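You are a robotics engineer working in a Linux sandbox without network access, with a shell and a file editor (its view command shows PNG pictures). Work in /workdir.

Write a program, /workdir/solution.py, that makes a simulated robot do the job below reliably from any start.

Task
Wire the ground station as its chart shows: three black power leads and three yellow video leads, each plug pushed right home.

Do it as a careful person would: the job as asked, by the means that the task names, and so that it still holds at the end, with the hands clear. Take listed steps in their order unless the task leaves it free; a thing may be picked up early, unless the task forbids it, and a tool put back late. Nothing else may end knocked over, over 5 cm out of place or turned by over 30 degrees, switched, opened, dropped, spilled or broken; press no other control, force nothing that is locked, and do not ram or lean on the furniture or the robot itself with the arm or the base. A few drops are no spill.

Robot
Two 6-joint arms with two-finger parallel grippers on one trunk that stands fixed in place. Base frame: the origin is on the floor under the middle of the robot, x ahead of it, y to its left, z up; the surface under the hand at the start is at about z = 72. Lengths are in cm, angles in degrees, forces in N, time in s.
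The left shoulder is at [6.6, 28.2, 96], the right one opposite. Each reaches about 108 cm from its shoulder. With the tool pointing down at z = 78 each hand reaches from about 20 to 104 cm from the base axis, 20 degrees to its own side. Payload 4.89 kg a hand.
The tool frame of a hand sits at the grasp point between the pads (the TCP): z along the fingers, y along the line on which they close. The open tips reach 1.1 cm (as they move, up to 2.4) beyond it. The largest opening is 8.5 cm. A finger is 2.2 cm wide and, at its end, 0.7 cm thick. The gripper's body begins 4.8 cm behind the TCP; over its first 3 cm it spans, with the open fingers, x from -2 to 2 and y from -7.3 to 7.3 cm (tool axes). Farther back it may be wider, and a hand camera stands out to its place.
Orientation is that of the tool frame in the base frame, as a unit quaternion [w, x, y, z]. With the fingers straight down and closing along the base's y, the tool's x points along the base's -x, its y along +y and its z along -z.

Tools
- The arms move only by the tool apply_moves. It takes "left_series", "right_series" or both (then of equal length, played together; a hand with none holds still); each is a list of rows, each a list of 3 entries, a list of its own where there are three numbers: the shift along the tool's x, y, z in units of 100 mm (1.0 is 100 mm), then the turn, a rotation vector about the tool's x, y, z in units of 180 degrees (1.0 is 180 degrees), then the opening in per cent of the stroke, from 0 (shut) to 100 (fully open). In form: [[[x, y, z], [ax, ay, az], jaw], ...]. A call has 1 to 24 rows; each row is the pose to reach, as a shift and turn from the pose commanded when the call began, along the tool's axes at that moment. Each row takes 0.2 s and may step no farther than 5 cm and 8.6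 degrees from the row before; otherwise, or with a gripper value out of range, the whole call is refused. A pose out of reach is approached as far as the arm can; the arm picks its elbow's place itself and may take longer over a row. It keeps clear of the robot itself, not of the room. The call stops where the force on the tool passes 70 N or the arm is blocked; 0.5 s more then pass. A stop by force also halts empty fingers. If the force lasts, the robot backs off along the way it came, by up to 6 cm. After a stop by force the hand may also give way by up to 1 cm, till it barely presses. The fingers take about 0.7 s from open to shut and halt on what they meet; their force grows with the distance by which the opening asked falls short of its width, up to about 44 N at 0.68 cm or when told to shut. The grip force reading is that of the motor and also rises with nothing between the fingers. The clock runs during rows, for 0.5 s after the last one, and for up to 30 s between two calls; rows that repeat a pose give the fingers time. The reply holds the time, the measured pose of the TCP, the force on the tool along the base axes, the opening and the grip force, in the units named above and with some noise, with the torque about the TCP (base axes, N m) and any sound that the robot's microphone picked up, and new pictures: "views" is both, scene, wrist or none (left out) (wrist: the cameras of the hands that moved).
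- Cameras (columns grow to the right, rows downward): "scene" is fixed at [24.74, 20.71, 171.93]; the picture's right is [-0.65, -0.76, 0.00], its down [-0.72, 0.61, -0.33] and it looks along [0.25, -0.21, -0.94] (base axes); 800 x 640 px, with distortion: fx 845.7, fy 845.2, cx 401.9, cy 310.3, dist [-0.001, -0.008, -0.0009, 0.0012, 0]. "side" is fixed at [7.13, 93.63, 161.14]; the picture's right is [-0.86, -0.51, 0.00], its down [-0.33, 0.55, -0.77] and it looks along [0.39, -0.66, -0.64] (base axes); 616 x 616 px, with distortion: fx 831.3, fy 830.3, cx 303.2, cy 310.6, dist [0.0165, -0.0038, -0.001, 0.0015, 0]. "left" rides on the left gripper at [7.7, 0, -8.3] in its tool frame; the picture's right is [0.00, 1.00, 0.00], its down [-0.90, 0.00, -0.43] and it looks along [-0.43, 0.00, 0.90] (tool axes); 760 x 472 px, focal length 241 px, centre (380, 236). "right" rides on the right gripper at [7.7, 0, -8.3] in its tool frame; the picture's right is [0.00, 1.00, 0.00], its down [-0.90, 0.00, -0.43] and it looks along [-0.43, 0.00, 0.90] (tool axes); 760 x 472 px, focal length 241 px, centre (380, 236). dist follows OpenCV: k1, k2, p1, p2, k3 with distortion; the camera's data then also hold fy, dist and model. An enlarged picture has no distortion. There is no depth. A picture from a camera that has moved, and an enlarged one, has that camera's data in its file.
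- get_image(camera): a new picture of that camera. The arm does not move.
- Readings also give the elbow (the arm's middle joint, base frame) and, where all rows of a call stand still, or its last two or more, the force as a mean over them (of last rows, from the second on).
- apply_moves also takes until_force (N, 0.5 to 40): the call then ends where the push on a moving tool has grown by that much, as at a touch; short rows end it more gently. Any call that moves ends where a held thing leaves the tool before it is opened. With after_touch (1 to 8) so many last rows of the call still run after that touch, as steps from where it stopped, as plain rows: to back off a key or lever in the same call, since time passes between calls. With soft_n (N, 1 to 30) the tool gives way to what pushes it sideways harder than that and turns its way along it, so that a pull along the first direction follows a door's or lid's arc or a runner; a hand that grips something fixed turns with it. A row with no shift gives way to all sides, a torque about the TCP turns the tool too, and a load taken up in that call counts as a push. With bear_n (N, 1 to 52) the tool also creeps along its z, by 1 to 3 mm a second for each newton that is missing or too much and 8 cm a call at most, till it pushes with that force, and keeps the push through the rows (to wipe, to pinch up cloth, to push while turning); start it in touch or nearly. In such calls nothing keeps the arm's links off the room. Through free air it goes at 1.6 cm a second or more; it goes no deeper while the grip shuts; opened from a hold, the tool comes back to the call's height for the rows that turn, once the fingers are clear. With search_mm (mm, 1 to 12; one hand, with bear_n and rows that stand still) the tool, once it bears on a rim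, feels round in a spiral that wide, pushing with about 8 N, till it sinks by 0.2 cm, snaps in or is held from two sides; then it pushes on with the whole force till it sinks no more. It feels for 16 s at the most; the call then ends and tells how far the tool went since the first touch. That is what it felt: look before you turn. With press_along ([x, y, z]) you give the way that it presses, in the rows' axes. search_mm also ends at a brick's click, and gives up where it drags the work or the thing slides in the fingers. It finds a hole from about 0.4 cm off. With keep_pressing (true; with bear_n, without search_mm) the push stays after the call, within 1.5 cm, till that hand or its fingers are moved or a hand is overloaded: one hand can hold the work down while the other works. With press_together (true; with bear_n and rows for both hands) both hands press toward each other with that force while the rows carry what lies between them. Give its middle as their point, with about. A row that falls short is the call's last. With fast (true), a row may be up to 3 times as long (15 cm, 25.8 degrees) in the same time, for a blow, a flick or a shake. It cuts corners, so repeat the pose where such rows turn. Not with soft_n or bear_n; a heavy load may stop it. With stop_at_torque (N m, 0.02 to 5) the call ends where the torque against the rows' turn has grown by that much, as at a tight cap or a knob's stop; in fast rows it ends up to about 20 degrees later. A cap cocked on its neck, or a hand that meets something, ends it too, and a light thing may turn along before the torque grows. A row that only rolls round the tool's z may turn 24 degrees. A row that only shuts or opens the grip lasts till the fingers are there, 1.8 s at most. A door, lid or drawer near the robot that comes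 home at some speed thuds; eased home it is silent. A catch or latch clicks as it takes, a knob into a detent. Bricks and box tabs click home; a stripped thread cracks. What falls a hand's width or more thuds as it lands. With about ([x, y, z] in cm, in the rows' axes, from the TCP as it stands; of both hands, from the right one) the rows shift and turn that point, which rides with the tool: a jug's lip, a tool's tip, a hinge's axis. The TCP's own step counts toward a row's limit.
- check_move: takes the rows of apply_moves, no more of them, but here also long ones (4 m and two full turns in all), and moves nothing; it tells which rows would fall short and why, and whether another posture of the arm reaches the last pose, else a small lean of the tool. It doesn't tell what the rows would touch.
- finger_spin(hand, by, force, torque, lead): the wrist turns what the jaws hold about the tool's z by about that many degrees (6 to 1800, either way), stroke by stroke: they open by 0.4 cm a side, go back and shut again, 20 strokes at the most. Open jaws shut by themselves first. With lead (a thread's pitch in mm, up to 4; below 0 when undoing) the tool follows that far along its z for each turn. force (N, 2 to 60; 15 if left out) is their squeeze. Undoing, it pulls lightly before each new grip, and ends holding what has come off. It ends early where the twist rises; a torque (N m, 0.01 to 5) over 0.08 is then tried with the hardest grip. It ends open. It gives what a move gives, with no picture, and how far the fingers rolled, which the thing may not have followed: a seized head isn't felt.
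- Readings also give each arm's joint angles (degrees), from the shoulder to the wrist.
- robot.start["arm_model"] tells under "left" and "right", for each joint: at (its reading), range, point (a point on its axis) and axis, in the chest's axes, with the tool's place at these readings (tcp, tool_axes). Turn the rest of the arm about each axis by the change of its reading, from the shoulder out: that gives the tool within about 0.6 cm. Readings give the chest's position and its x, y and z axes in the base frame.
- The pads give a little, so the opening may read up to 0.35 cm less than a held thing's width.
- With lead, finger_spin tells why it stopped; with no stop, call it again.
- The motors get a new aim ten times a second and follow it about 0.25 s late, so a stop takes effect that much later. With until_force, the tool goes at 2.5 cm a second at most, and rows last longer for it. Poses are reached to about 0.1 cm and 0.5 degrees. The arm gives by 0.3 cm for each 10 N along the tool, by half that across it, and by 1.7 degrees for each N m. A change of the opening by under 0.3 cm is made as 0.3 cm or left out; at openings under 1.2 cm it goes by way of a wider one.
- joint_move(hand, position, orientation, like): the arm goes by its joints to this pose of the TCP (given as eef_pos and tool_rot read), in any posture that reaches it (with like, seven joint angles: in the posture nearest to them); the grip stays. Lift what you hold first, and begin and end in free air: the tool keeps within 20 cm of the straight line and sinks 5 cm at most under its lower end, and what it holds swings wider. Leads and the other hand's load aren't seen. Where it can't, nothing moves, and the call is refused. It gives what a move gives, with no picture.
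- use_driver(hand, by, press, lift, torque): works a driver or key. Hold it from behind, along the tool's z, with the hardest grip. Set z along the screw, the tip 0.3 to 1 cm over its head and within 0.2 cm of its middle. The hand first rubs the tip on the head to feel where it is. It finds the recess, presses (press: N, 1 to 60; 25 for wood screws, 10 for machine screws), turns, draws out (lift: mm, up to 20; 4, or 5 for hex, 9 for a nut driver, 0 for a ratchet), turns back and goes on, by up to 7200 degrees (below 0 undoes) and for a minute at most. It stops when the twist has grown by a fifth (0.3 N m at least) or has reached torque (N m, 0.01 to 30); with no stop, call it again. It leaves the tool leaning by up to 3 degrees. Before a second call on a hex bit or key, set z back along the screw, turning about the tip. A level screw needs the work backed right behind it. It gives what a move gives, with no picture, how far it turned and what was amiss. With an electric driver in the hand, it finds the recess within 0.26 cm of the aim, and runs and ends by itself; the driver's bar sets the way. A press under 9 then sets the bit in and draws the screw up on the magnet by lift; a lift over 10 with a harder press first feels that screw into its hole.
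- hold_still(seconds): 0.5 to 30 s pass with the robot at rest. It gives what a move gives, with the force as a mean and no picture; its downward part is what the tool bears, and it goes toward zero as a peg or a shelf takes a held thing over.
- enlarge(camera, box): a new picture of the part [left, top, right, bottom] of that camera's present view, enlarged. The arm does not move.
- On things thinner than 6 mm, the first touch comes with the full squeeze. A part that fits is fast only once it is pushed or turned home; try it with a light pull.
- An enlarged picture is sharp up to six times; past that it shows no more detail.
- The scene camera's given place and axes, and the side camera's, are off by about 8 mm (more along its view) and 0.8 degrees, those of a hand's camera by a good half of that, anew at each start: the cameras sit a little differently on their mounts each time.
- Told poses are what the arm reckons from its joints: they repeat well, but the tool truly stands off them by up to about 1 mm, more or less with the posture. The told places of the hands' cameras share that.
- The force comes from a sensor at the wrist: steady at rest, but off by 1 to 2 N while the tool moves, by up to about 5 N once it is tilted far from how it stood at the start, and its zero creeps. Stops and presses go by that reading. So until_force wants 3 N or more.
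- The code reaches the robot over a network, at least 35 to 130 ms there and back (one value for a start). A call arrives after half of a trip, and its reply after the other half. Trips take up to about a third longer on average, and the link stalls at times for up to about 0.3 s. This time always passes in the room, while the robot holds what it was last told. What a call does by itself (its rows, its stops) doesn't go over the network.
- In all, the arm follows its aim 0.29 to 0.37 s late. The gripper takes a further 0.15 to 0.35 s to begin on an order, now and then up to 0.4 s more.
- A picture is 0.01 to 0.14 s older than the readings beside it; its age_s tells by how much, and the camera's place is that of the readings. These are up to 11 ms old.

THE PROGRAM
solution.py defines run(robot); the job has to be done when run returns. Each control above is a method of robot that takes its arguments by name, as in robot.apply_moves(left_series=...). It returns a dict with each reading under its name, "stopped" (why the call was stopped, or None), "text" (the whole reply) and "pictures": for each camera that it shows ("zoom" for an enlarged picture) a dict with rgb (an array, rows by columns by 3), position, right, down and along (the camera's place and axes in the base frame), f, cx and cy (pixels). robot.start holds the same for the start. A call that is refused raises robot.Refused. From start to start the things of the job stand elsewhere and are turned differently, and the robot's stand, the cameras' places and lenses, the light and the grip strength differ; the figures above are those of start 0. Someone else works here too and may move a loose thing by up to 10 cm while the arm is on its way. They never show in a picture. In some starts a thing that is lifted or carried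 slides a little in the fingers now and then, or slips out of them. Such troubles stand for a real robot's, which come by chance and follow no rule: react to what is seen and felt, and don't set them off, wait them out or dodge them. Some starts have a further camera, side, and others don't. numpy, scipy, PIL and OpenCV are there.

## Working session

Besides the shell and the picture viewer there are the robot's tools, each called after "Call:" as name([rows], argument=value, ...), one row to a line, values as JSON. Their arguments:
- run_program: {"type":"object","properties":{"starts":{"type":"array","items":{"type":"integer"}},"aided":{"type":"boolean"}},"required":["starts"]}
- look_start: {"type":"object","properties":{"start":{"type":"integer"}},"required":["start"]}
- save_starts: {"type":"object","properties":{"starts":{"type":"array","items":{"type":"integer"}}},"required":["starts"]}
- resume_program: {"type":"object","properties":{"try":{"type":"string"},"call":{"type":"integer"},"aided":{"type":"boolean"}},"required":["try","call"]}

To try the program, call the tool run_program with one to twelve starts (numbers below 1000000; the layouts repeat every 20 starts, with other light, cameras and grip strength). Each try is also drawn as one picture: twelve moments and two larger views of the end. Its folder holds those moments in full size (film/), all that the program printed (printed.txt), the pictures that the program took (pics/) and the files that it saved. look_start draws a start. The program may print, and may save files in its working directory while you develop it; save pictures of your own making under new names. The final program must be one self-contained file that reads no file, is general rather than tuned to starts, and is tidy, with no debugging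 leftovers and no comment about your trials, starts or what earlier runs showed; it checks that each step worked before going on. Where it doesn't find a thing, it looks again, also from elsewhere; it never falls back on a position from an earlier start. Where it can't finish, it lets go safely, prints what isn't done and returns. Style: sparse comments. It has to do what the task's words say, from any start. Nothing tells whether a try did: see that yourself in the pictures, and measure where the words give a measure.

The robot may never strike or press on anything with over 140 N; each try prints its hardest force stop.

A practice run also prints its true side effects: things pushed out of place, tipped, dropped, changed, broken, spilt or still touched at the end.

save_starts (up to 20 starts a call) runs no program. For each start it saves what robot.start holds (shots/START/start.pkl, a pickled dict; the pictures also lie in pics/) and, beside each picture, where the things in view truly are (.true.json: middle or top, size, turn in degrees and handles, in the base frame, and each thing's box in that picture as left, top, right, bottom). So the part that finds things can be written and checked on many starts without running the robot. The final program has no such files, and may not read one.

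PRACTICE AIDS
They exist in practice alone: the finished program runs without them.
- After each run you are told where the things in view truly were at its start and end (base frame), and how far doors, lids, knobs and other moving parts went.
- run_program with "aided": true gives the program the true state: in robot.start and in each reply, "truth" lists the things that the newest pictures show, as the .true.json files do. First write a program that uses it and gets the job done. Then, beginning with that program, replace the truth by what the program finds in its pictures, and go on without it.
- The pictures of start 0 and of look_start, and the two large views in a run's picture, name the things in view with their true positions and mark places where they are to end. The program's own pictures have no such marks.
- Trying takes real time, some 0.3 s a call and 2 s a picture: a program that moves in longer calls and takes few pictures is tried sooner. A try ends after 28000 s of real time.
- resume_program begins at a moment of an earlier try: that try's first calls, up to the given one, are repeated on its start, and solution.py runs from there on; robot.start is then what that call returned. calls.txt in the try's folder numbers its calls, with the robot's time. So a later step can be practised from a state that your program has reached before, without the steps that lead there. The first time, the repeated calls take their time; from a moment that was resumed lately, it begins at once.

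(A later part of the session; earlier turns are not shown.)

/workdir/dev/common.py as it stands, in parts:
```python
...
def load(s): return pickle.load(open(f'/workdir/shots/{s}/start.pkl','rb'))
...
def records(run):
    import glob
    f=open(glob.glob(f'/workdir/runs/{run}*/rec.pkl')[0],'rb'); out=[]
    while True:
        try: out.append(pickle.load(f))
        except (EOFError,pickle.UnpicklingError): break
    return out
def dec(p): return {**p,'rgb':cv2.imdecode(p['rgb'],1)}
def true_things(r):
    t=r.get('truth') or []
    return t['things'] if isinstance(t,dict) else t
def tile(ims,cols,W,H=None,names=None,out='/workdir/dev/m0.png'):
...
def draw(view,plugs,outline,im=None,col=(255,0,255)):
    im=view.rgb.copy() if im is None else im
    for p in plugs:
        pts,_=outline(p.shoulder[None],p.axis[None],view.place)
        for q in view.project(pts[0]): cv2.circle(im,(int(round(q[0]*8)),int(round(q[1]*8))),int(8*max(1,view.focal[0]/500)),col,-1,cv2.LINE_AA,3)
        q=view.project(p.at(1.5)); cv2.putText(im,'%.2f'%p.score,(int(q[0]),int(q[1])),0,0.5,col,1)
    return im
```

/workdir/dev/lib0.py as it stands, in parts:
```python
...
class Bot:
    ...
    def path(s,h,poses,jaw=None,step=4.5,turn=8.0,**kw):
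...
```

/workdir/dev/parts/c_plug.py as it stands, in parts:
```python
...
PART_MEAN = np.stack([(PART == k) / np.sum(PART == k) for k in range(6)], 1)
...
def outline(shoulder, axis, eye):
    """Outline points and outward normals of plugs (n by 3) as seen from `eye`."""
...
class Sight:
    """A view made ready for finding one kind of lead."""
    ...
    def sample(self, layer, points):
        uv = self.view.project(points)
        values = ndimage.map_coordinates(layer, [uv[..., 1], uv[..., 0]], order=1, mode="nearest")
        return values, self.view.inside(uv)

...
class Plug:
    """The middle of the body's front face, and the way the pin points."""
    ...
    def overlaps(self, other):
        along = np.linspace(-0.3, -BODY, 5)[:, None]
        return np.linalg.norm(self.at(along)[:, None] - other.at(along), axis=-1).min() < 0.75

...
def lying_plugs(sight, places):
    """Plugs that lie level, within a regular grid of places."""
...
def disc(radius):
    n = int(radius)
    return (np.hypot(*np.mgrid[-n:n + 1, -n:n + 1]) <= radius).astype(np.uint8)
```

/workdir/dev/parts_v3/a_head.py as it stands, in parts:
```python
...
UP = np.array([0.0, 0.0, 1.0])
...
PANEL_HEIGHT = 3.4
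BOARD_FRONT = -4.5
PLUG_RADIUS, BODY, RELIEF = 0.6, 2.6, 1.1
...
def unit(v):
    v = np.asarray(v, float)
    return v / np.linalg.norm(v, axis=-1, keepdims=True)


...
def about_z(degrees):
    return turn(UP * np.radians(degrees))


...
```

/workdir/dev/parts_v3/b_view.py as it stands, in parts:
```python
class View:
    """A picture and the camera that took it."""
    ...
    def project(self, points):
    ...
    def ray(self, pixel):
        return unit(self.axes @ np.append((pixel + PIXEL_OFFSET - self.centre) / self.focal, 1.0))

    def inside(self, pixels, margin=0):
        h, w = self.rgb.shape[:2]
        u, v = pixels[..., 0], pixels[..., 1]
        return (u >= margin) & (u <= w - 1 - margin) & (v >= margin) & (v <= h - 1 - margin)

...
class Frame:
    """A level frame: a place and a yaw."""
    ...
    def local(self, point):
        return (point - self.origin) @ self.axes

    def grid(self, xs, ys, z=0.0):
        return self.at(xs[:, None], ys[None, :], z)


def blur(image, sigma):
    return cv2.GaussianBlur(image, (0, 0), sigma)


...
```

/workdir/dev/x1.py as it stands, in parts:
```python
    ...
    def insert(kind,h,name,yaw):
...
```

View /workdir/dev/m0.png

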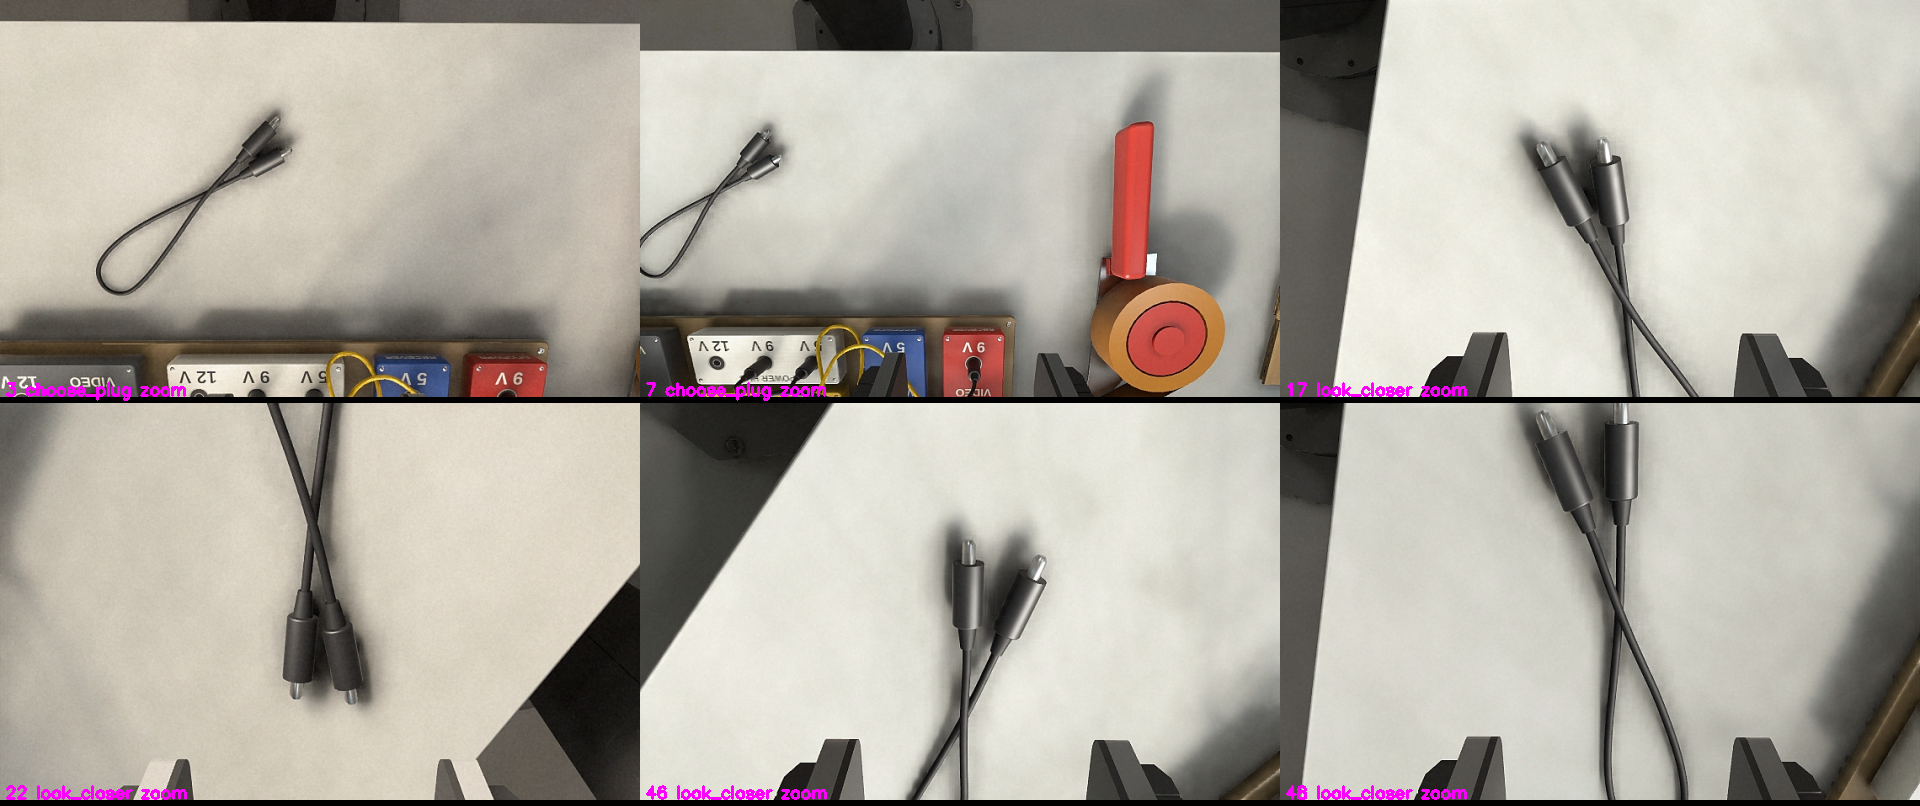

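```bash
cd /workdir; python dev/ly.py 024_start31 power 3 17 22 46 48 174
```

```text
3 [([-18.69, 1.04, -2.83], 94), ([-20.28, 0.53, -2.93], 90)]
    [([-18.79, 0.02, -2.8], [0.31, -0.95, 0.0], 0.52), ([-20.3, 0.52, -2.8], [-0.68, 0.74, 0.0], 0.48)]
17 [([-18.58, 0.97, -2.78], 94), ([-20.17, 0.46, -2.88], 90)]
    [([-18.93, 0.57, -2.8], [0.5, -0.87, 0.0], 0.57)]
22 [([-18.69, 1.04, -2.83], 94), ([-20.28, 0.53, -2.93], 90)]
    [([-18.99, 0.91, -2.8], [-0.49, 0.87, 0.0], 0.58)]
46 [([-18.18, 2.97, -2.78], 94), ([-19.98, 1.96, -2.88], 90)]
    [([-17.08, -2.11, -2.8], [-0.29, 0.96, 0.0], 0.59), ([-18.15, 0.87, -2.8], [0.31, -0.95, 0.0], 0.51), ([-19.2, 3.04, -2.8], [0.27, 0.96, 0.0], 0.51)]
48 [([-18.18, 2.97, -2.78], 94), ([-19.98, 1.96, -2.88], 90)]
    [([-16.94, -2.36, -2.8], [-0.29, 0.96, 0.0], 0.54), ([-18.58, 2.83, -2.8], [-0.3, 0.95, 0.0], 0.52), ([-20.05, 2.05, -2.8], [-0.53, 0.85, 0.0], 0.51)]
174 [([-17.68, 2.97, -2.78], 95), ([-19.78, 2.16, -2.88], 90)]
    [([-17.99, 2.09, -2.8], [0.03, -1.0, 0.0], 0.64), ([-17.82, -1.39, -2.8], [-0.15, 0.99, 0.0], 0.46)]
```

View /workdir/dev/m0.png

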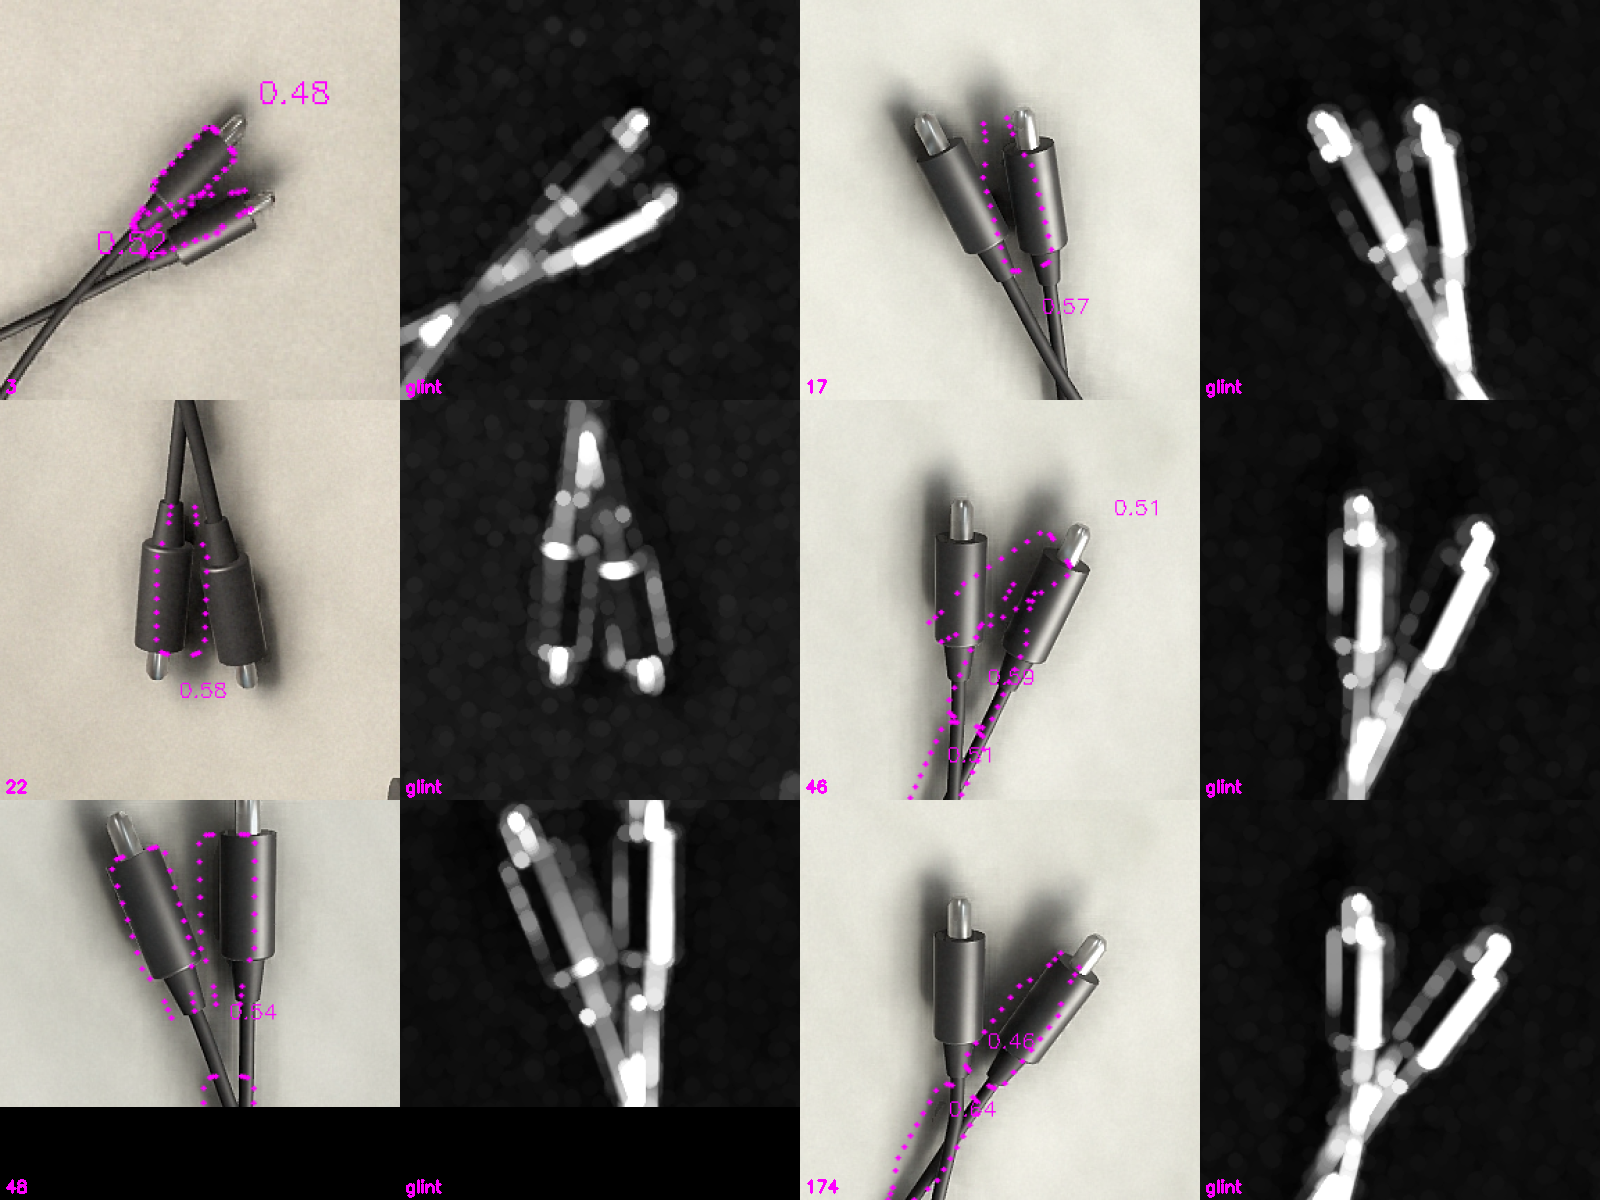

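```bash
cd /workdir; cat dev/eg2.py; ls runs | tr '\n' ' '; python - <<'E'
import sys; sys.path.insert(0,'dev')
from common import *
R=records('024_start31')
for n,tag,name,kw,r in R:
    if n==17:
        for t in true_things(r): print(t)
E
```

```text
import sys,glob; sys.path.insert(0,'dev')
from common import *
exec(''.join(open('dev/parts/'+f).read() for f in('a_head.py','b_view.py','c_board.py','c_plug.py')))
P=[];E=[]
for d in sorted(glob.glob('runs/01[35]*')):
    run=d[5:]; R=records(run); cal=[r[3] for r in R if r[2]=='note:cal'][-1]
    for n,tag,name,kw,r in R:
        if name=='apply_moves': last=r
        if tag in('seat','recheck') and name=='enlarge':
            h=kw['camera']
            if last[h+'_gripper_width']<2: continue
            B=Frame(*cal['boards'][h]); v=View(dec(r['pictures']['zoom']),cal['mount'][h])
            tcp=np.array(last[h+'_eef_pos']); w,x,y,z=last[h+'_tool_rot']; A=Rotation.from_quat([x,y,z,w]).as_matrix()
            p=tcp+A@[0.75,0,8.7]
            nm=min(SOCKETS,key=lambda k:np.linalg.norm(B.at(*SOCKETS[k])-p)); s=B.at(*SOCKETS[nm])
            ring=ring_map(v,B,*SOCKETS[nm],0.2,0.04).max()
            sc=Sight(v,'power' if nm.endswith(' V') else 'video').score(s+UP*0.05,-UP)[0]
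            if tag=='recheck':
                T=[t for t in true_things(r) if 'plug' in t['name'] and np.linalg.norm(np.array(t['centre'])[:2]-s[:2])<0.5 and t['tilt']<20]
                if not T: print(run,n,nm,'EMPTY? ring %.2f plug %.2f'%(ring,sc),standing_gap(v,s)); continue
            P.append((ring,sc))
P=np.array(P); print(len(P)); print(np.percentile(P,[0,1,5,50,95,99,100],axis=0).round(2).T)
002_start0 003_start0 004_start0 005_start7 006_start7 007_start7 008_start7 009_start4 009_start8 010_start0 010_start1 011_start1 012_start2 012_start3 012_start5 012_start6 013_start0 013_start10 013_start11 013_start3 013_start5 013_start9 014_start5 015_start12 015_start13 015_start14 015_start15 015_start16 015_start17 015_start18 015_start19 015_start21 015_start22 015_start24 015_start27 016_start27 017_start27 018_start27 019_start27 020_start14 020_start16 020_start19 020_start20 020_start23 020_start25 020_start26 020_start27 020_start34 020_start36 020_start39 020_start5 021_start39 022_start20 023_start20 023_start28 023_start29 023_start30 023_start31 023_start32 023_start33 023_start35 023_start37 023_start39 023_start40 023_start59 024_start31 {'name': 'power lead', 'centre': [61.2, 9.2, 81.2], 'corners': [[55.6, 12.5, 78.9], [55.4, 4.3, 78.9], [67.4, 8.1, 80.4], [67.4, 11.2, 80.8]], 'top_z': 82.3}
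{'name': 'power plug', 'centre': [55.6, 12.5, 76.8], 'size': [1.2, 1.2, 4.6], 'yaw': -64.0, 'tilt': 0, 'foot_top_z': [74.5, 79.1]}
{'name': 'power plug', 'centre': [55.4, 4.3, 76.8], 'size': [1.2, 1.2, 4.6], 'yaw': 120.0, 'tilt': 0, 'foot_top_z': [74.5, 79.1]}
{'name': 'power lead', 'centre': [41.9, -7.8, 72.5], 'corners': [[36.6, -1.5, 72.6], [45.4, -14.0, 72.2], [47.2, -12.5, 72.2], [37.7, -1.3, 72.6]], 'top_z': 72.9}
{'name': 'power plug', 'centre': [36.8, 0.6, 72.7], 'size': [1.2, 1.2, 4.6], 'yaw': -84.0, 'tilt': 94, 'foot_top_z': [71.9, 73.5]}
{'name': 'power plug', 'centre': [35.2, 0.1, 72.6], 'size': [1.2, 1.2, 4.6], 'yaw': -135.0, 'tilt': 90, 'foot_top_z': [72.0, 73.3]}
{'name': 'power lead', 'centre': [54.3, 10.0, 85.0], 'corners': [[55.4, -0.5, 78.9], [55.4, -0.5, 78.9], [55.7, 20.5, 78.9], [55.7, 20.5, 78.9]], 'top_z': 89.3}
{'name': 'power plug', 'centre': [55.4, -0.5, 76.8], 'size': [1.2, 1.2, 4.6], 'yaw': 108.0, 'tilt': 1, 'foot_top_z': [74.5, 79.1]}
{'name': 'power plug', 'centre': [55.7, 20.5, 76.8], 'size': [1.2, 1.2, 4.6], 'yaw': -89.0, 'tilt': 2, 'foot_top_z': [74.5, 79.1]}
{'name': 'video lead', 'centre': [57.9, 9.7, 79.3], 'corners': [[60.6, 20.5, 78.9], [61.7, -0.5, 78.9], [61.7, -0.5, 78.9], [60.6, 20.5, 78.9]], 'top_z': 81.6}
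{'name': 'video plug', 'centre': [60.6, 20.5, 76.6], 'size': [1.2, 1.2, 5.0], 'yaw': 117.0, 'tilt': 0, 'foot_top_z': [74.1, 79.1]}
{'name': 'video plug', 'centre': [61.7, -0.5, 76.6], 'size': [1.2, 1.2, 5.0], 'yaw': -139.0, 'tilt': 0, 'foot_top_z': [74.1, 79.1]}
{'name': 'video lead', 'centre': [63.4, -12.6, 82.5], 'corners': [[55.8, -14.0, 78.9], [67.5, -17.3, 83.5], [69.5, -14.3, 83.5], [61.7, -5.3, 78.9]], 'top_z': 83.6}
{'name': 'video plug', 'centre': [55.8, -14.0, 76.6], 'size': [1.2, 1.2, 5.0], 'yaw': -109.0, 'tilt': 0, 'foot_top_z': [74.1, 79.1]}
{'name': 'video plug', 'centre': [61.7, -5.3, 76.6], 'size': [1.2, 1.2, 5.0], 'yaw': 53.0, 'tilt': 0, 'foot_top_z': [74.1, 79.1]}
{'name': 'video lead', 'centre': [57.3, 7.9, 78.6], 'corners': [[52.3, 8.4, 74.9], [52.5, 5.5, 75.8], [62.0, 4.6, 81.0], [60.6, 12.5, 78.9]], 'top_z': 81.6}
```

```bash
cd /workdir; cat > dev/mk.py <<'E'
import sys,glob; sys.path.insert(0,'dev')
from common import *
exec(''.join(open('dev/parts/'+f).read() for f in('a_head.py','b_view.py','c_board.py','c_plug.py')))
out=[]
for d in sorted(glob.glob('runs/01[2-9]*')+glob.glob('runs/02*')):
    run=d[5:]
    try: R=records(run)
    except Exception as e: print(run,e); continue
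    cal=[r[3] for r in R if r[2]=='note:cal']
    if not cal: continue
    cal=cal[-1]; k=0; prev=None
    for n,tag,name,kw,r in R:
        if name=='enlarge' and tag in('choose_plug','look_closer','pick','plugs_on_table'):
            h=kw['camera']; B=Frame(*cal['boards'][h]); pic=r['pictures']['zoom']
            T=true_things(r)
            plugs=[(t['name'][:5],np.array(t['centre']),t['tilt']) for t in T if 'plug' in t['name'] and t['centre'][2]<74.0]
            corners=[(t['name'][:5],np.array(c)) for t in T if 'lead' in t['name'] for c in t['corners']]
            if not plugs: continue
            out.append(dict(run=run,n=n,tag=tag,pic=pic,mount=cal['mount'][h],board=cal['boards'][h],plugs=plugs,corners=corners)); k+=1
    print(run,k,end='; ')
pickle.dump(out,open('dev/lying.pkl','wb')); print(len(out))
E
time python dev/mk.py
```

```text
012_start2 49; 012_start3 8; 012_start5 62; 012_start6 20; 013_start0 12; 013_start10 13; 013_start11 12; 013_start3 12; 013_start5 121; 013_start9 12; 014_start5 4; 015_start12 12; 015_start13 12; 015_start14 12; 015_start15 16; 015_start16 12; 015_start17 19; 015_start18 12; 015_start19 12; 015_start21 12; 015_start22 12; 015_start24 12; 015_start27 12; 016_start27 0; 017_start27 0; 018_start27 0; 019_start27 0; 020_start14 12; 020_start16 12; 020_start19 13; 020_start20 12; 020_start23 12; 020_start25 12; 020_start26 14; 020_start27 12; 020_start34 12; 020_start36 12; 020_start39 12; 020_start5 14; 021_start39 2; 022_start20 2; 023_start20 12; 023_start28 13; 023_start29 14; 023_start30 12; 023_start31 99; 023_start32 14; 023_start33 12; 023_start35 17; 023_start37 29; 023_start39 12; 023_start40 14; 023_start59 12; 024_start31 52; 945
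real	0m6.554s
user	0m4.225s
sys	0m0.899s
```

```bash
cd /workdir; cat > dev/lset.py <<'E'
import sys,glob,time; sys.path.insert(0,'dev')
from common import *
exec(''.join(open('dev/parts/'+f).read() for f in('a_head.py','b_view.py','c_board.py','c_plug.py')))
D=pickle.load(open('dev/lying.pkl','rb'))
def cases(kind='power',cap=16):
    by={}
    for d in D:
        v=View({**d['pic'],'rgb':np.zeros((472,760,3))},d['mount']); B=Frame(*d['board'])
        z=B.origin[2]+PLUG_RADIUS-PANEL_HEIGHT
        r=v.ray(np.array([380,236.])); c=B.local(v.place+r*(z-v.place[2])/r[2])
        close=v.focal[0]>650
        if close: span=np.arange(-5,5,0.15); xs,ys=c[0]+span,c[1]+span
        else: xs,ys=np.arange(-29,BOARD_FRONT,0.2),c[1]+np.arange(-30,30,0.2)
        T=[]
        for k,p,t in d['plugs']:
            l=B.local(p); q=(p-v.place)@v.axes
            if k==kind and xs[0]<l[0]<xs[-1] and ys[0]<l[1]<ys[-1] and v.inside(v.project(p),25) and q[1]<0.06*q[2]: T.append(p)
        if not T: continue
        if close and min(np.linalg.norm(B.local(p)[:2]-c[:2]) for p in T)>3: continue
        by.setdefault(d['run'],[]).append({**d,'xs':xs,'ys':ys,'T':T,'close':close})
    out=[]
    for r,l in by.items():
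        out+=[l[i] for i in sorted(set(np.linspace(0,len(l)-1,min(cap,len(l))).astype(int)))]
    return out
def view_of(c): return View(dec(c['pic']),c['mount'])
def grid_of(c): return Frame(*c['board']).grid(c['xs'],c['ys'],PLUG_RADIUS-PANEL_HEIGHT)
E
cat > dev/lev.py <<'E'
import sys; sys.path.insert(0,'dev')
from lset import *
import multiprocessing as mp
kind=sys.argv[1]; C=cases(kind); print(len(C),sum(c['close'] for c in C))
cv2.setNumThreads(1)
def one(i):
    c=C[i]; S=Sight(view_of(c),kind,lying=True); P=lying_plugs(S,grid_of(c))
    return [(p.shoulder,p.axis,p.score) for p in P]
t=time.time()
with mp.Pool(2) as pool: res=pool.map(one,range(len(C)))
print('time',time.time()-t)
pickle.dump(res,open(f'dev/lev_{kind}_{sys.argv[2]}.pkl','wb'))
off=-1.4 if kind=='power' else -1.2
for close in (False,True):
    n=top=rec=tot=0; ts=[];fs=[];bad=[]
    for i,(c,P) in enumerate(zip(C,res)):
        if c['close']!=close: continue
        allT=[p for k,p,t in c['plugs'] if k==kind]
        hit=[min(np.linalg.norm((s+off*a-p)[:2]) for p in allT)<0.42 for s,a,_ in P]
        n+=1; ok=bool(hit and hit[0]); top+=ok
        if not ok: bad.append(i)
        tot+=len(c['T']); rec+=sum(any(np.linalg.norm((s+off*a-p)[:2])<0.42 for s,a,_ in P) for p in c['T'])
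        ts+=[p[2] for p,h in zip(P,hit) if h]; fs+=[p[2] for p,h in zip(P,hit) if not h]
    print('close' if close else 'wide',f'top {top}/{n} recall {rec}/{tot} false {len(fs)}','true',np.percentile(ts,[1,5,25,50,90]).round(2),'false',np.percentile(fs or [0],[50,90,99,100]).round(2)); print('  bad',bad)
E
time python dev/lev.py power old
```

```text
501 145
time 126.40971493721008
wide top 322/356 recall 1315/1533 false 116 true [0.47 0.54 0.79 0.86 0.92] false [0.49 0.59 0.69 0.78]
  bad [8, 14, 23, 24, 25, 26, 27, 28, 29, 30, 31, 32, 33, 34, 35, 152, 297, 394, 395, 396, 397, 398, 399, 401, 403, 405, 435, 446, 472, 486, 489, 491, 492, 498]
close top 140/145 recall 253/281 false 27 true [0.51 0.59 0.77 0.84 0.9 ] false [0.51 0.61 0.66 0.67]
  bad [400, 404, 487, 490, 495]
real	2m7.159s
user	4m10.139s
sys	0m0.242s
```

```bash
cd /workdir; cat > dev/lsh.py <<'E'
import sys; sys.path.insert(0,'dev')
from lset import *
kind=sys.argv[1]; C=cases(kind); res=pickle.load(open(f'dev/lev_{kind}_{sys.argv[2]}.pkl','rb'))
ims=[];names=[]
for i in map(int,sys.argv[3:]):
    c=C[i]; v=view_of(c); P=[Plug(*p) for p in res[i]]
    im=draw(v,P[1:],outline,col=(0,160,255)); im=draw(v,P[:1],outline,im)
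    for p in c['T']: cv2.circle(im,tuple(v.project(p).astype(int).tolist()),2,(0,255,0),-1)
    ctr=P[0].middle if P else c['T'][0]
    u=v.project(ctr).astype(int); w=int(v.focal[0]/4.5)
    ims.append(cv2.resize(im[max(u[1]-w,0):u[1]+w,max(u[0]-w,0):u[0]+w],None,fx=2,fy=2,interpolation=cv2.INTER_CUBIC)); names.append(f"{i} {c['run']} {c['n']}")
tile(ims,5,380,380,names=names)
E
python dev/lsh.py power old 8 14 23 26 30 35 152 297 394 397 435 446 472 486 498
```

```text
(no output)
```

View /workdir/dev/m0.png

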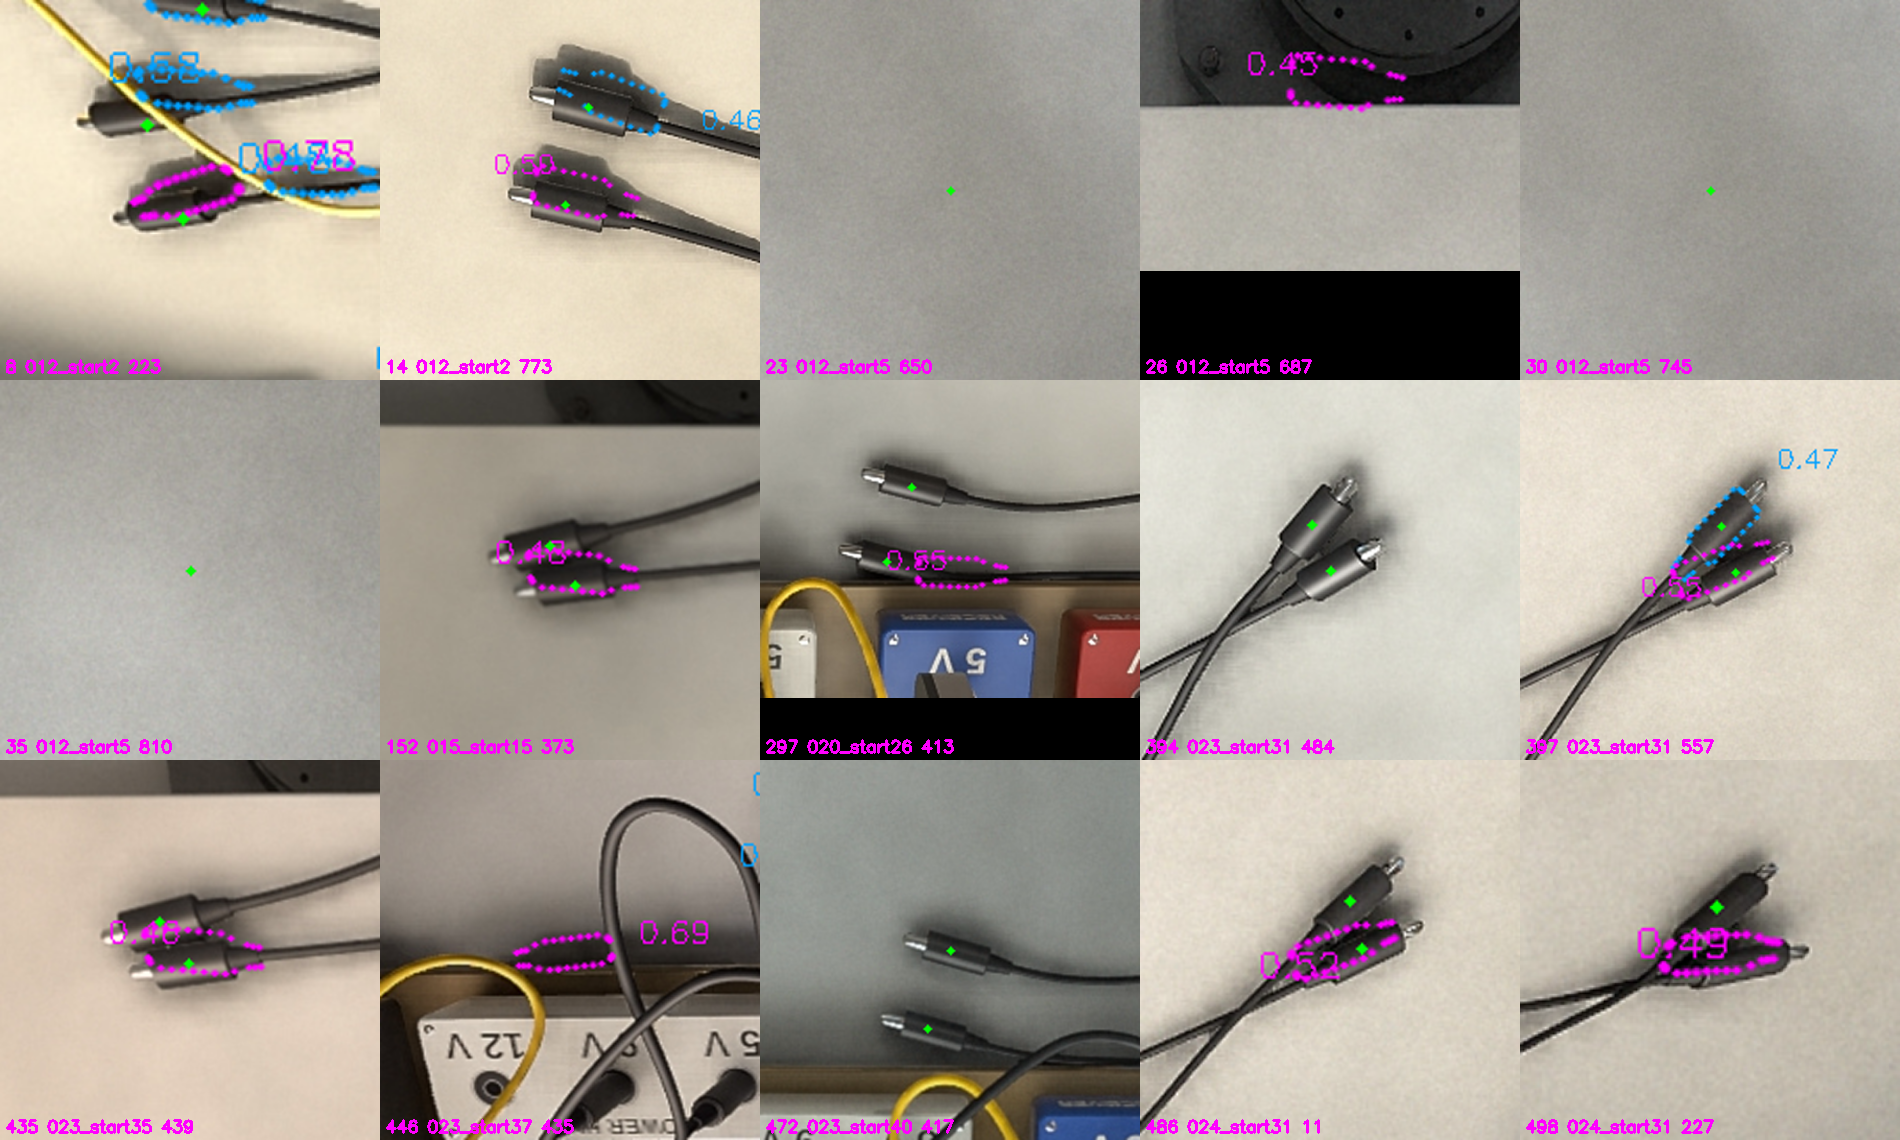

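```bash
cd /workdir; cat > dev/lab.py <<'E'
import sys; sys.path.insert(0,'dev')
from lset import *
C=cases('power'); res=pickle.load(open('dev/lev_power_old.pkl','rb'))
bank={}
for c,P in zip(C,res):
    for s,a,sc in P:
        for k,p,t in c['plugs']:
            if k=='power' and np.linalg.norm((s-1.4*a-p)[:2])<0.3 and sc>0.65: bank.setdefault((c['run'][4:],)+tuple(p.round(1)),[]).append((sc,a))
L=[];n=m=0
for c,P in zip(C,res):
    l=[]
    for p in c['T']:
        b=bank.get((c['run'][4:],)+tuple(p.round(1)))
        a=max(b,key=lambda x:x[0])[1] if b else None
        l.append((p,a)); n+=1; m+=a is not None
    L.append(l)
print(n,m); pickle.dump(L,open('dev/lab.pkl','wb'))
print(np.percentile([p[2] for l in L for p,a in l],[0,1,5,50,95,99,100]))
E
python dev/lab.py
```

```text
1814 1593
[ 0.6 72.6 72.6 72.6 72.6 72.7 72.8]
```

```bash
cd /workdir; python -c "import sklearn; print(sklearn.__version__)"; cat > dev/feat.py <<'E'
import sys; sys.path.insert(0,'dev')
from lset import *
class F:
    def __init__(s,view):
        s.S=S=Sight(view,'power',lying=True); s.view=view
        z=72.6; r=view.ray(np.array([380,236.])); s.ppc=view.focal[0]/((z-view.place[2])/r[2])   # pixels per cm
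        L=np.log(view.rgb.max(-1).astype(np.float32)+12); k=s.ppc
        fine=blur(L,max(0.7,0.03*k)); hp=fine-blur(L,0.2*k)
        gy,gx=np.gradient(hp); g=(gx+1j*gy)*k
        s.z=[]
        for eps in (0.6,):
            zz=g*g/(np.abs(g)**2+eps**2)
            s.z.append((blur(zz.real.astype(np.float32),0.07*k),blur(zz.imag.astype(np.float32),0.07*k)))
        s.L=fine; s.ref=np.percentile(fine,90)
        s.spot=cv2.dilate(fine,disc(0.15*k))
        s.dark=cv2.erode(fine,disc(0.15*k))
    def at(s,layer,uv): 
        sh=uv.shape[:-1]; u=uv.reshape(-1,2).astype(np.float32); n=len(u); pad=(-n)%1000
        u=np.vstack([u,np.zeros((pad,2),np.float32)]).reshape(-1,1000,2)
        return cv2.remap(layer.astype(np.float32,copy=False),u,None,cv2.INTER_LINEAR,borderMode=cv2.BORDER_REPLICATE).ravel()[:n].reshape(sh)
    def line(s,pts,nor):
        uv=s.view.project(pts); d=s.view.project(pts+0.1*nor)-uv; n=d[...,0]+1j*d[...,1]; n=n*n/(np.abs(n)**2+1e-9)
        return s.at(s.z[0][0],uv)*n.real+s.at(s.z[0][1],uv)*n.imag
    def val(s,layer,pts): return s.at(layer,s.view.project(pts))
    def feats(s,sh,ax):
        sh,ax=np.broadcast_arrays(np.atleast_2d(sh),np.atleast_2d(ax)); v=s.view
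        pts,nor=outline(sh,ax,v.place); across=unit(np.cross(ax,unit(v.place-sh)))[:,None]
        on=lambda al,ac=0: sh[:,None]+np.asarray(al,float)[:,None]*ax[:,None]+np.asarray(ac,float).reshape(-1,1)*across
        f={}
        def two(name,a,b): f[name+'_lo']=np.minimum(a,b); f[name+'_hi']=np.maximum(a,b)
        ln=s.line(pts,nor); sg=np.tanh(2*(s.val(s.L,pts+0.13*nor)-s.val(s.L,pts-0.13*nor)))
        for nm,x in(('ln',ln),('sg',sg)):
            P=x@PART_MEAN; two(nm+'_flank',P[:,0],P[:,1]); two(nm+'_neck',P[:,2],P[:,3]); 
            two(nm+'_front',x[:,20:23].mean(1),x[:,24:27].mean(1)); f[nm+'_rear']=P[:,5]
        two('ln_pin',*[s.line(on([0.25,0.45,0.65],sgn*0.26),across).mean(1) for sgn in(1,-1)])
        f['ln_tip']=s.line(on([0.88]),ax[:,None]).mean(1)
        al=np.repeat(np.linspace(-0.45,-2.2,5),3); ac=np.tile([-0.35,0,0.35],5)
        f['ln_body']=s.line(on(al,ac),across).mean(1)
        f['ln_body_min']=s.line(on(al,ac),across).min(1)
        B=s.val(s.L,on(al,ac)).reshape(-1,5,3); body=np.median(B.reshape(len(B),-1),1)
        f['body_dark']=np.clip(s.ref-body,0,1.0); f['body_dark2']=np.clip(s.ref-body,1.0,2.0)
        f['body_var']=np.tanh(4*B.std(1).mean(1))
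        f['body_light']=np.clip(s.ref-B.max((1,2)),0,0.8)
        pin=s.val(s.spot,on([0.3,0.55,0.75]))
        f['pin_max']=np.tanh(1.2*(pin.max(1)-body)); f['pin_min']=np.tanh(1.2*(pin.min(1)-body))
        f['pin_abs']=np.clip(pin.max(1)-s.ref,-1,0)
        f['pin_glint']=np.tanh(s.val(s.S.glint,on([0.45,0.7])).max(1))
        f['pin_dark']=np.clip(s.ref-s.val(s.dark,on([0.3,0.55,0.75])).min(1),0,1)
        f['beyond_glint']=np.tanh(s.val(s.S.glint,on([1.5,1.8])).min(1))
        f['beyond_line']=np.mean([s.line(on([1.4,1.7,2.0],a),across).mean(1) for a in(-0.25,0,0.25)],0)
        f['beyond_dark']=np.clip(s.ref-s.val(s.dark,on([1.4,1.7])).mean(1),0,1)
        two('side_line',*[s.line(on([0.35,0.6],a),across).mean(1) for a in(-0.62,0.62)])
        f['neck_dark']=np.clip(s.ref-s.val(s.dark,on([-2.9,-3.3,-3.6])).max(1),0,1.2)
        f['cord_dark']=np.clip(s.ref-s.val(s.dark,on([-4.0,-4.4])).max(1),0,1.2)
        f['cord_line']=np.mean([s.line(on([-3.9,-4.3],a),across).mean(1) for a in(-0.18,0.18)],0)
        f['neck_glint']=np.tanh(s.val(s.S.glint,on([-3.1,-3.4])).max(1))
        return f
    def X(s,sh,ax,names=None):
        f=s.feats(sh,ax); return np.stack([f[k] for k in (names or f)],1)
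def candidates(f,c,cap=900):
    S=f.S; places=grid_of(c); cell=np.linalg.norm(places[1,0]-places[0,0])
    fill,seen=S.sample(S.fill,places); tone=S.sample(S.tone,places)[0].astype(np.float32)
    thick=cv2.erode(tone,disc(0.33/cell)); wide=cv2.morphologyEx(tone,cv2.MORPH_OPEN,disc(1.6/cell))
    ray=(places-S.view.place)@S.view.axes
    rating=(thick-wide)*(seen&(ray[...,1]<0.06*ray[...,2])&(fill>0.2))
    return places,rating
E
cat > dev/f1.py <<'E'
import sys; sys.path.insert(0,'dev')
from feat import *
C=cases('power'); L=pickle.load(open('dev/lab.pkl','rb'))
rk=[];rv=[];cnt=[]
for i,(c,l) in enumerate(zip(C,L)):
    if i%2: continue
    f=F(view_of(c)); places,rating=candidates(f,c); cnt.append((rating>0.3).sum())
    for p,a in l:
        if p[2]<70: continue
        d=np.linalg.norm((places-p)[...,:2],axis=-1); r=rating[d<0.26].max(); rv.append(r); rk.append((rating>r).sum())
print(np.percentile(rv,[0,1,2,5,10,50]),np.percentile(rk,[50,90,95,99,100]),np.percentile(cnt,[50,90,99]))
E
time python dev/f1.py
```

```text
[0.         0.32011394 0.51607265 0.73749928 0.87997694 1.46317863] [ 417.   1207.7  1442.95 2501.08 3921.  ] [2191. 3361. 4510.]Traceback (most recent call last):
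  File "<string>", line 1, in <module>
    import sklearn; print(sklearn.__version__)
    ^^^^^^^^^^^^^^
ModuleNotFoundError: No module named 'sklearn'

real	0m16.454s
user	0m16.405s
sys	0m0.123s
```

```bash
cd /workdir; cat > dev/train.py <<'E'
import sys; sys.path.insert(0,'dev')
from feat import *
import multiprocessing as mp
from scipy.optimize import minimize
cv2.setNumThreads(1)
C=cases('power'); L=pickle.load(open('dev/lab.pkl','rb'))
keep=[i for i,c in enumerate(C) if all(p[2]>70 for p in c['T'])]
def dominant(f,places):
    cell=np.linalg.norm(places[1,0]-places[0,0]); t=f.val(f.L,places); gx,gy=np.gradient(t-blur(t,0.4/cell)); g=gx+1j*gy; z=g*g/(np.abs(g)+1e-6)
    a=np.arctan2(blur(z.imag,0.5/cell),blur(z.real,0.5/cell))/2
    ex,ey=unit(places[1,0]-places[0,0]),unit(places[0,1]-places[0,0])
    return -np.sin(a)[...,None]*ex+np.cos(a)[...,None]*ey
G=np.stack(np.meshgrid([-1,0,1],[-1,0,1],[-1,0,1]),-1).reshape(-1,3)
def polish(f,w,names,mid,ax,steps=(0.14,0.1,0.06,0.04)):
    for s in steps:
        side=np.cross(UP,ax)
        M=mid[:,None]+s*(G[:,:1]*ax[:,None]+G[:,1:2]*side[:,None]); A=unit(ax[:,None]+s*0.8*G[:,2:]*side[:,None])
        sc=(f.X((M+A*1.3).reshape(-1,3),A.reshape(-1,3),names)@w[:-1]).reshape(len(mid),-1); k=sc.argmax(1); r=np.arange(len(mid))
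        mid,ax,best=M[r,k],A[r,k],sc[r,k]+w[-1]
    return mid,ax,best
def detect(f,c,w,names,count=24):
    places,rating=candidates(f,c); m=rating>0.3; ax=dominant(f,places)[m]; mid=places[m]
    mid=np.vstack([mid,mid]); ax=np.vstack([ax,-ax])
    if not len(mid): return np.zeros((0,3)),np.zeros((0,3)),np.zeros(0)
    sc=f.X(mid+1.3*ax,ax,names)@w[:-1]; I=[]
    while len(I)<count and sc.max()>-1e8:
        i=sc.argmax(); I.append(i); sc[(np.linalg.norm(mid-mid[i],axis=1)<0.55)&(ax@ax[i]>0)]=-1e9
    return polish(f,w,names,mid[I],ax[I])
def mine(a):
    i,w,names=a; c=C[i]; f=F(view_of(c)); rng=np.random.default_rng(i)
    allT=np.array([p for k,p,t in c['plugs'] if k=='power']); lab={tuple(p):a for p,a in L[i]}
    pos=[];neg=[];out=[]
    if w is None:
        for p,a in L[i]:
            if a is not None: pos.append(f.X(np.array([*p[:2],72.6])+1.4*a,a)[0])
        places,rating=candidates(f,c); m=rating>0.3; ax=dominant(f,places)[m]; mid=places[m]
        k=rng.choice(len(mid),min(60,len(mid)),replace=False); ax=ax[k]*rng.choice([-1,1],len(k))[:,None]; mid=mid[k]
        far=np.linalg.norm((mid[:,None]-allT)[...,:2],axis=-1).min(1)>0.5
        return pos,list(f.X(mid[far]+1.3*ax[far],ax[far])),[]
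    mid,ax,sc=detect(f,c,w,names); 
    if len(mid): X=f.X(mid+1.3*ax,ax)
    for k in range(len(mid)):
        d=np.linalg.norm((mid[k]-0.1*ax[k]-allT)[:,:2],axis=1); j=d.argmin(); a=lab.get(tuple(allT[j]))
        kind='F' if d[j]>0.45 or (a is not None and a@ax[k]<0.9) else 'T'
        if kind=='F': neg.append(X[k])
        out.append((mid[k],ax[k],sc[k],kind,j if kind=='T' else -1))
    for p,a in L[i]:
        p=np.array([*p[:2],grid_of(c)[0,0,2]])
        if a is None:
            A=np.array([about_z(t)[:,0] for t in range(0,360,6)]); s=f.X(p+1.4*A,A,names)@w[:-1]; a=A[s.argmax()]
        m,a,_=polish(f,w,names,(p+0.1*a)[None],a[None],(0.1,0.06,0.04)); pos.append(f.X(m+1.3*a,a)[0])
    return pos,neg,out
def fit(P,N,cols,lam=0.3,l1=0.0):
    X=np.vstack([P,N])[:,cols]; X=np.hstack([X,np.ones((len(X),1))]); y=np.r_[np.ones(len(P)),-np.ones(len(N))]
    def loss(w):
        m=y*(X@w); return np.logaddexp(0,-m).sum()+lam*(w[:-1]**2).sum(), X.T@(-y/(1+np.exp(np.clip(m,-30,30))))+2*lam*np.r_[w[:-1],0]
    r=minimize(loss,np.zeros(X.shape[1]),jac=True,method='L-BFGS-B'); return r.x,r.fun
def report(res):
    for close in(False,True):
        n=top=rec=tot=0; ts=[];fs=[];bad=[]
        for i,r in zip(keep,res):
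            c=C[i]
            if c['close']!=close: continue
            o=[]; 
            for x in sorted(r[2],key=lambda x:-x[2]):
                p=Plug(x[0]+1.3*x[1],x[1])
                if not any(p.overlaps(q) for q,_ in o): o.append((p,x))
            o=[x for _,x in o if x[2]>-2]; n+=1; ok=bool(o and o[0][3]=='T'); top+=ok
            if not ok: bad.append(i)
            tot+=len(c['T']); rec+=sum(any(np.linalg.norm((x[0]-0.1*x[1]-p)[:2])<0.45 and x[3]=='T' for x in o) for p in c['T'])
            ts+=[x[2] for x in o if x[3]=='T']; fs+=[x[2] for x in o if x[3]=='F']
        print('close' if close else 'wide',f'top {top}/{n} recall {rec}/{tot} false {len(fs)}','true',np.percentile(ts,[1,5,25,50,90]).round(1),'false',np.percentile(fs or [0],[50,90,99,100]).round(1),'bad',bad,flush=True)
if __name__=='__main__':
    f=F(view_of(C[0])); names=list(f.feats(np.array([40,0,72.6]),np.array([1.,0,0])))
    w=None; N=[]
    for rnd in range(3):
        t=time.time()
        with mp.Pool(2) as pool: res=pool.map(mine,[(i,w,names) for i in keep])
        P=np.array([x for r in res for x in r[0]]); N+=[x for r in res for x in r[1]]
        if w is not None: report(res)
        w,l=fit(P,np.array(N),list(range(len(names)))); print(rnd,len(P),len(N),l,time.time()-t,flush=True)
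        pickle.dump((P,np.array(N),names,w,res),open('dev/train.pkl','wb'))
    print({k:round(x,1) for k,x in zip(names+['b'],w)})
E
OMP_NUM_THREADS=1 timeout 570 python dev/train.py
```

```text
0 1593 27720 153.77975786389942 18.09898591041565
wide top 343/343 recall 1500/1520 false 601 true [ 3.3  6.   8.3  9.1 10.2] false [-0.6  1.5  2.9  4.1] bad []
close top 145/145 recall 280/281 false 44 true [ 5.3  7.   8.9  9.5 10.6] false [-0.8  2.1  4.   4.6] bad []
1 1801 34935 136.84964437064616 66.06687569618225
wide top 343/343 recall 1471/1520 false 9 true [0.8 3.6 6.  7.1 8.7] false [-1.2 -0.7  0.4  0.6] bad []
close top 145/145 recall 280/281 false 2 true [2.4 3.9 6.3 7.2 8.3] false [-1.2 -1.  -1.  -1. ] bad []
2 1801 43037 141.16623239038543 62.55908417701721
{'ln_flank_lo': np.float64(3.6), 'ln_flank_hi': np.float64(0.9), 'ln_neck_lo': np.float64(0.7), 'ln_neck_hi': np.float64(-0.2), 'ln_front_lo': np.float64(2.4), 'ln_front_hi': np.float64(2.5), 'ln_rear': np.float64(5.9), 'sg_flank_lo': np.float64(-1.4), 'sg_flank_hi': np.float64(4.3), 'sg_neck_lo': np.float64(0.1), 'sg_neck_hi': np.float64(1.5), 'sg_front_lo': np.float64(0.9), 'sg_front_hi': np.float64(3.5), 'sg_rear': np.float64(1.2), 'ln_pin_lo': np.float64(2.1), 'ln_pin_hi': np.float64(3.0), 'ln_tip': np.float64(2.9), 'ln_body': np.float64(0.0), 'ln_body_min': np.float64(-0.2), 'body_dark': np.float64(0.4), 'body_dark2': np.float64(-0.0), 'body_var': np.float64(-2.3), 'body_light': np.float64(-0.5), 'pin_max': np.float64(1.3), 'pin_min': np.float64(2.9), 'pin_abs': np.float64(1.5), 'pin_glint': np.float64(3.2), 'pin_dark': np.float64(-1.1), 'beyond_glint': np.float64(-1.0), 'beyond_line': np.float64(-1.8), 'beyond_dark': np.float64(-0.6), 'side_line_lo': np.float64(0.3), 'side_line_hi': np.float64(-0.5), 'neck_dark':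 np.float64(1.8), 'cord_dark': np.float64(1.8), 'cord_line': np.float64(0.7), 'neck_glint': np.float64(-0.4), 'b': np.float64(-21.3)}
```

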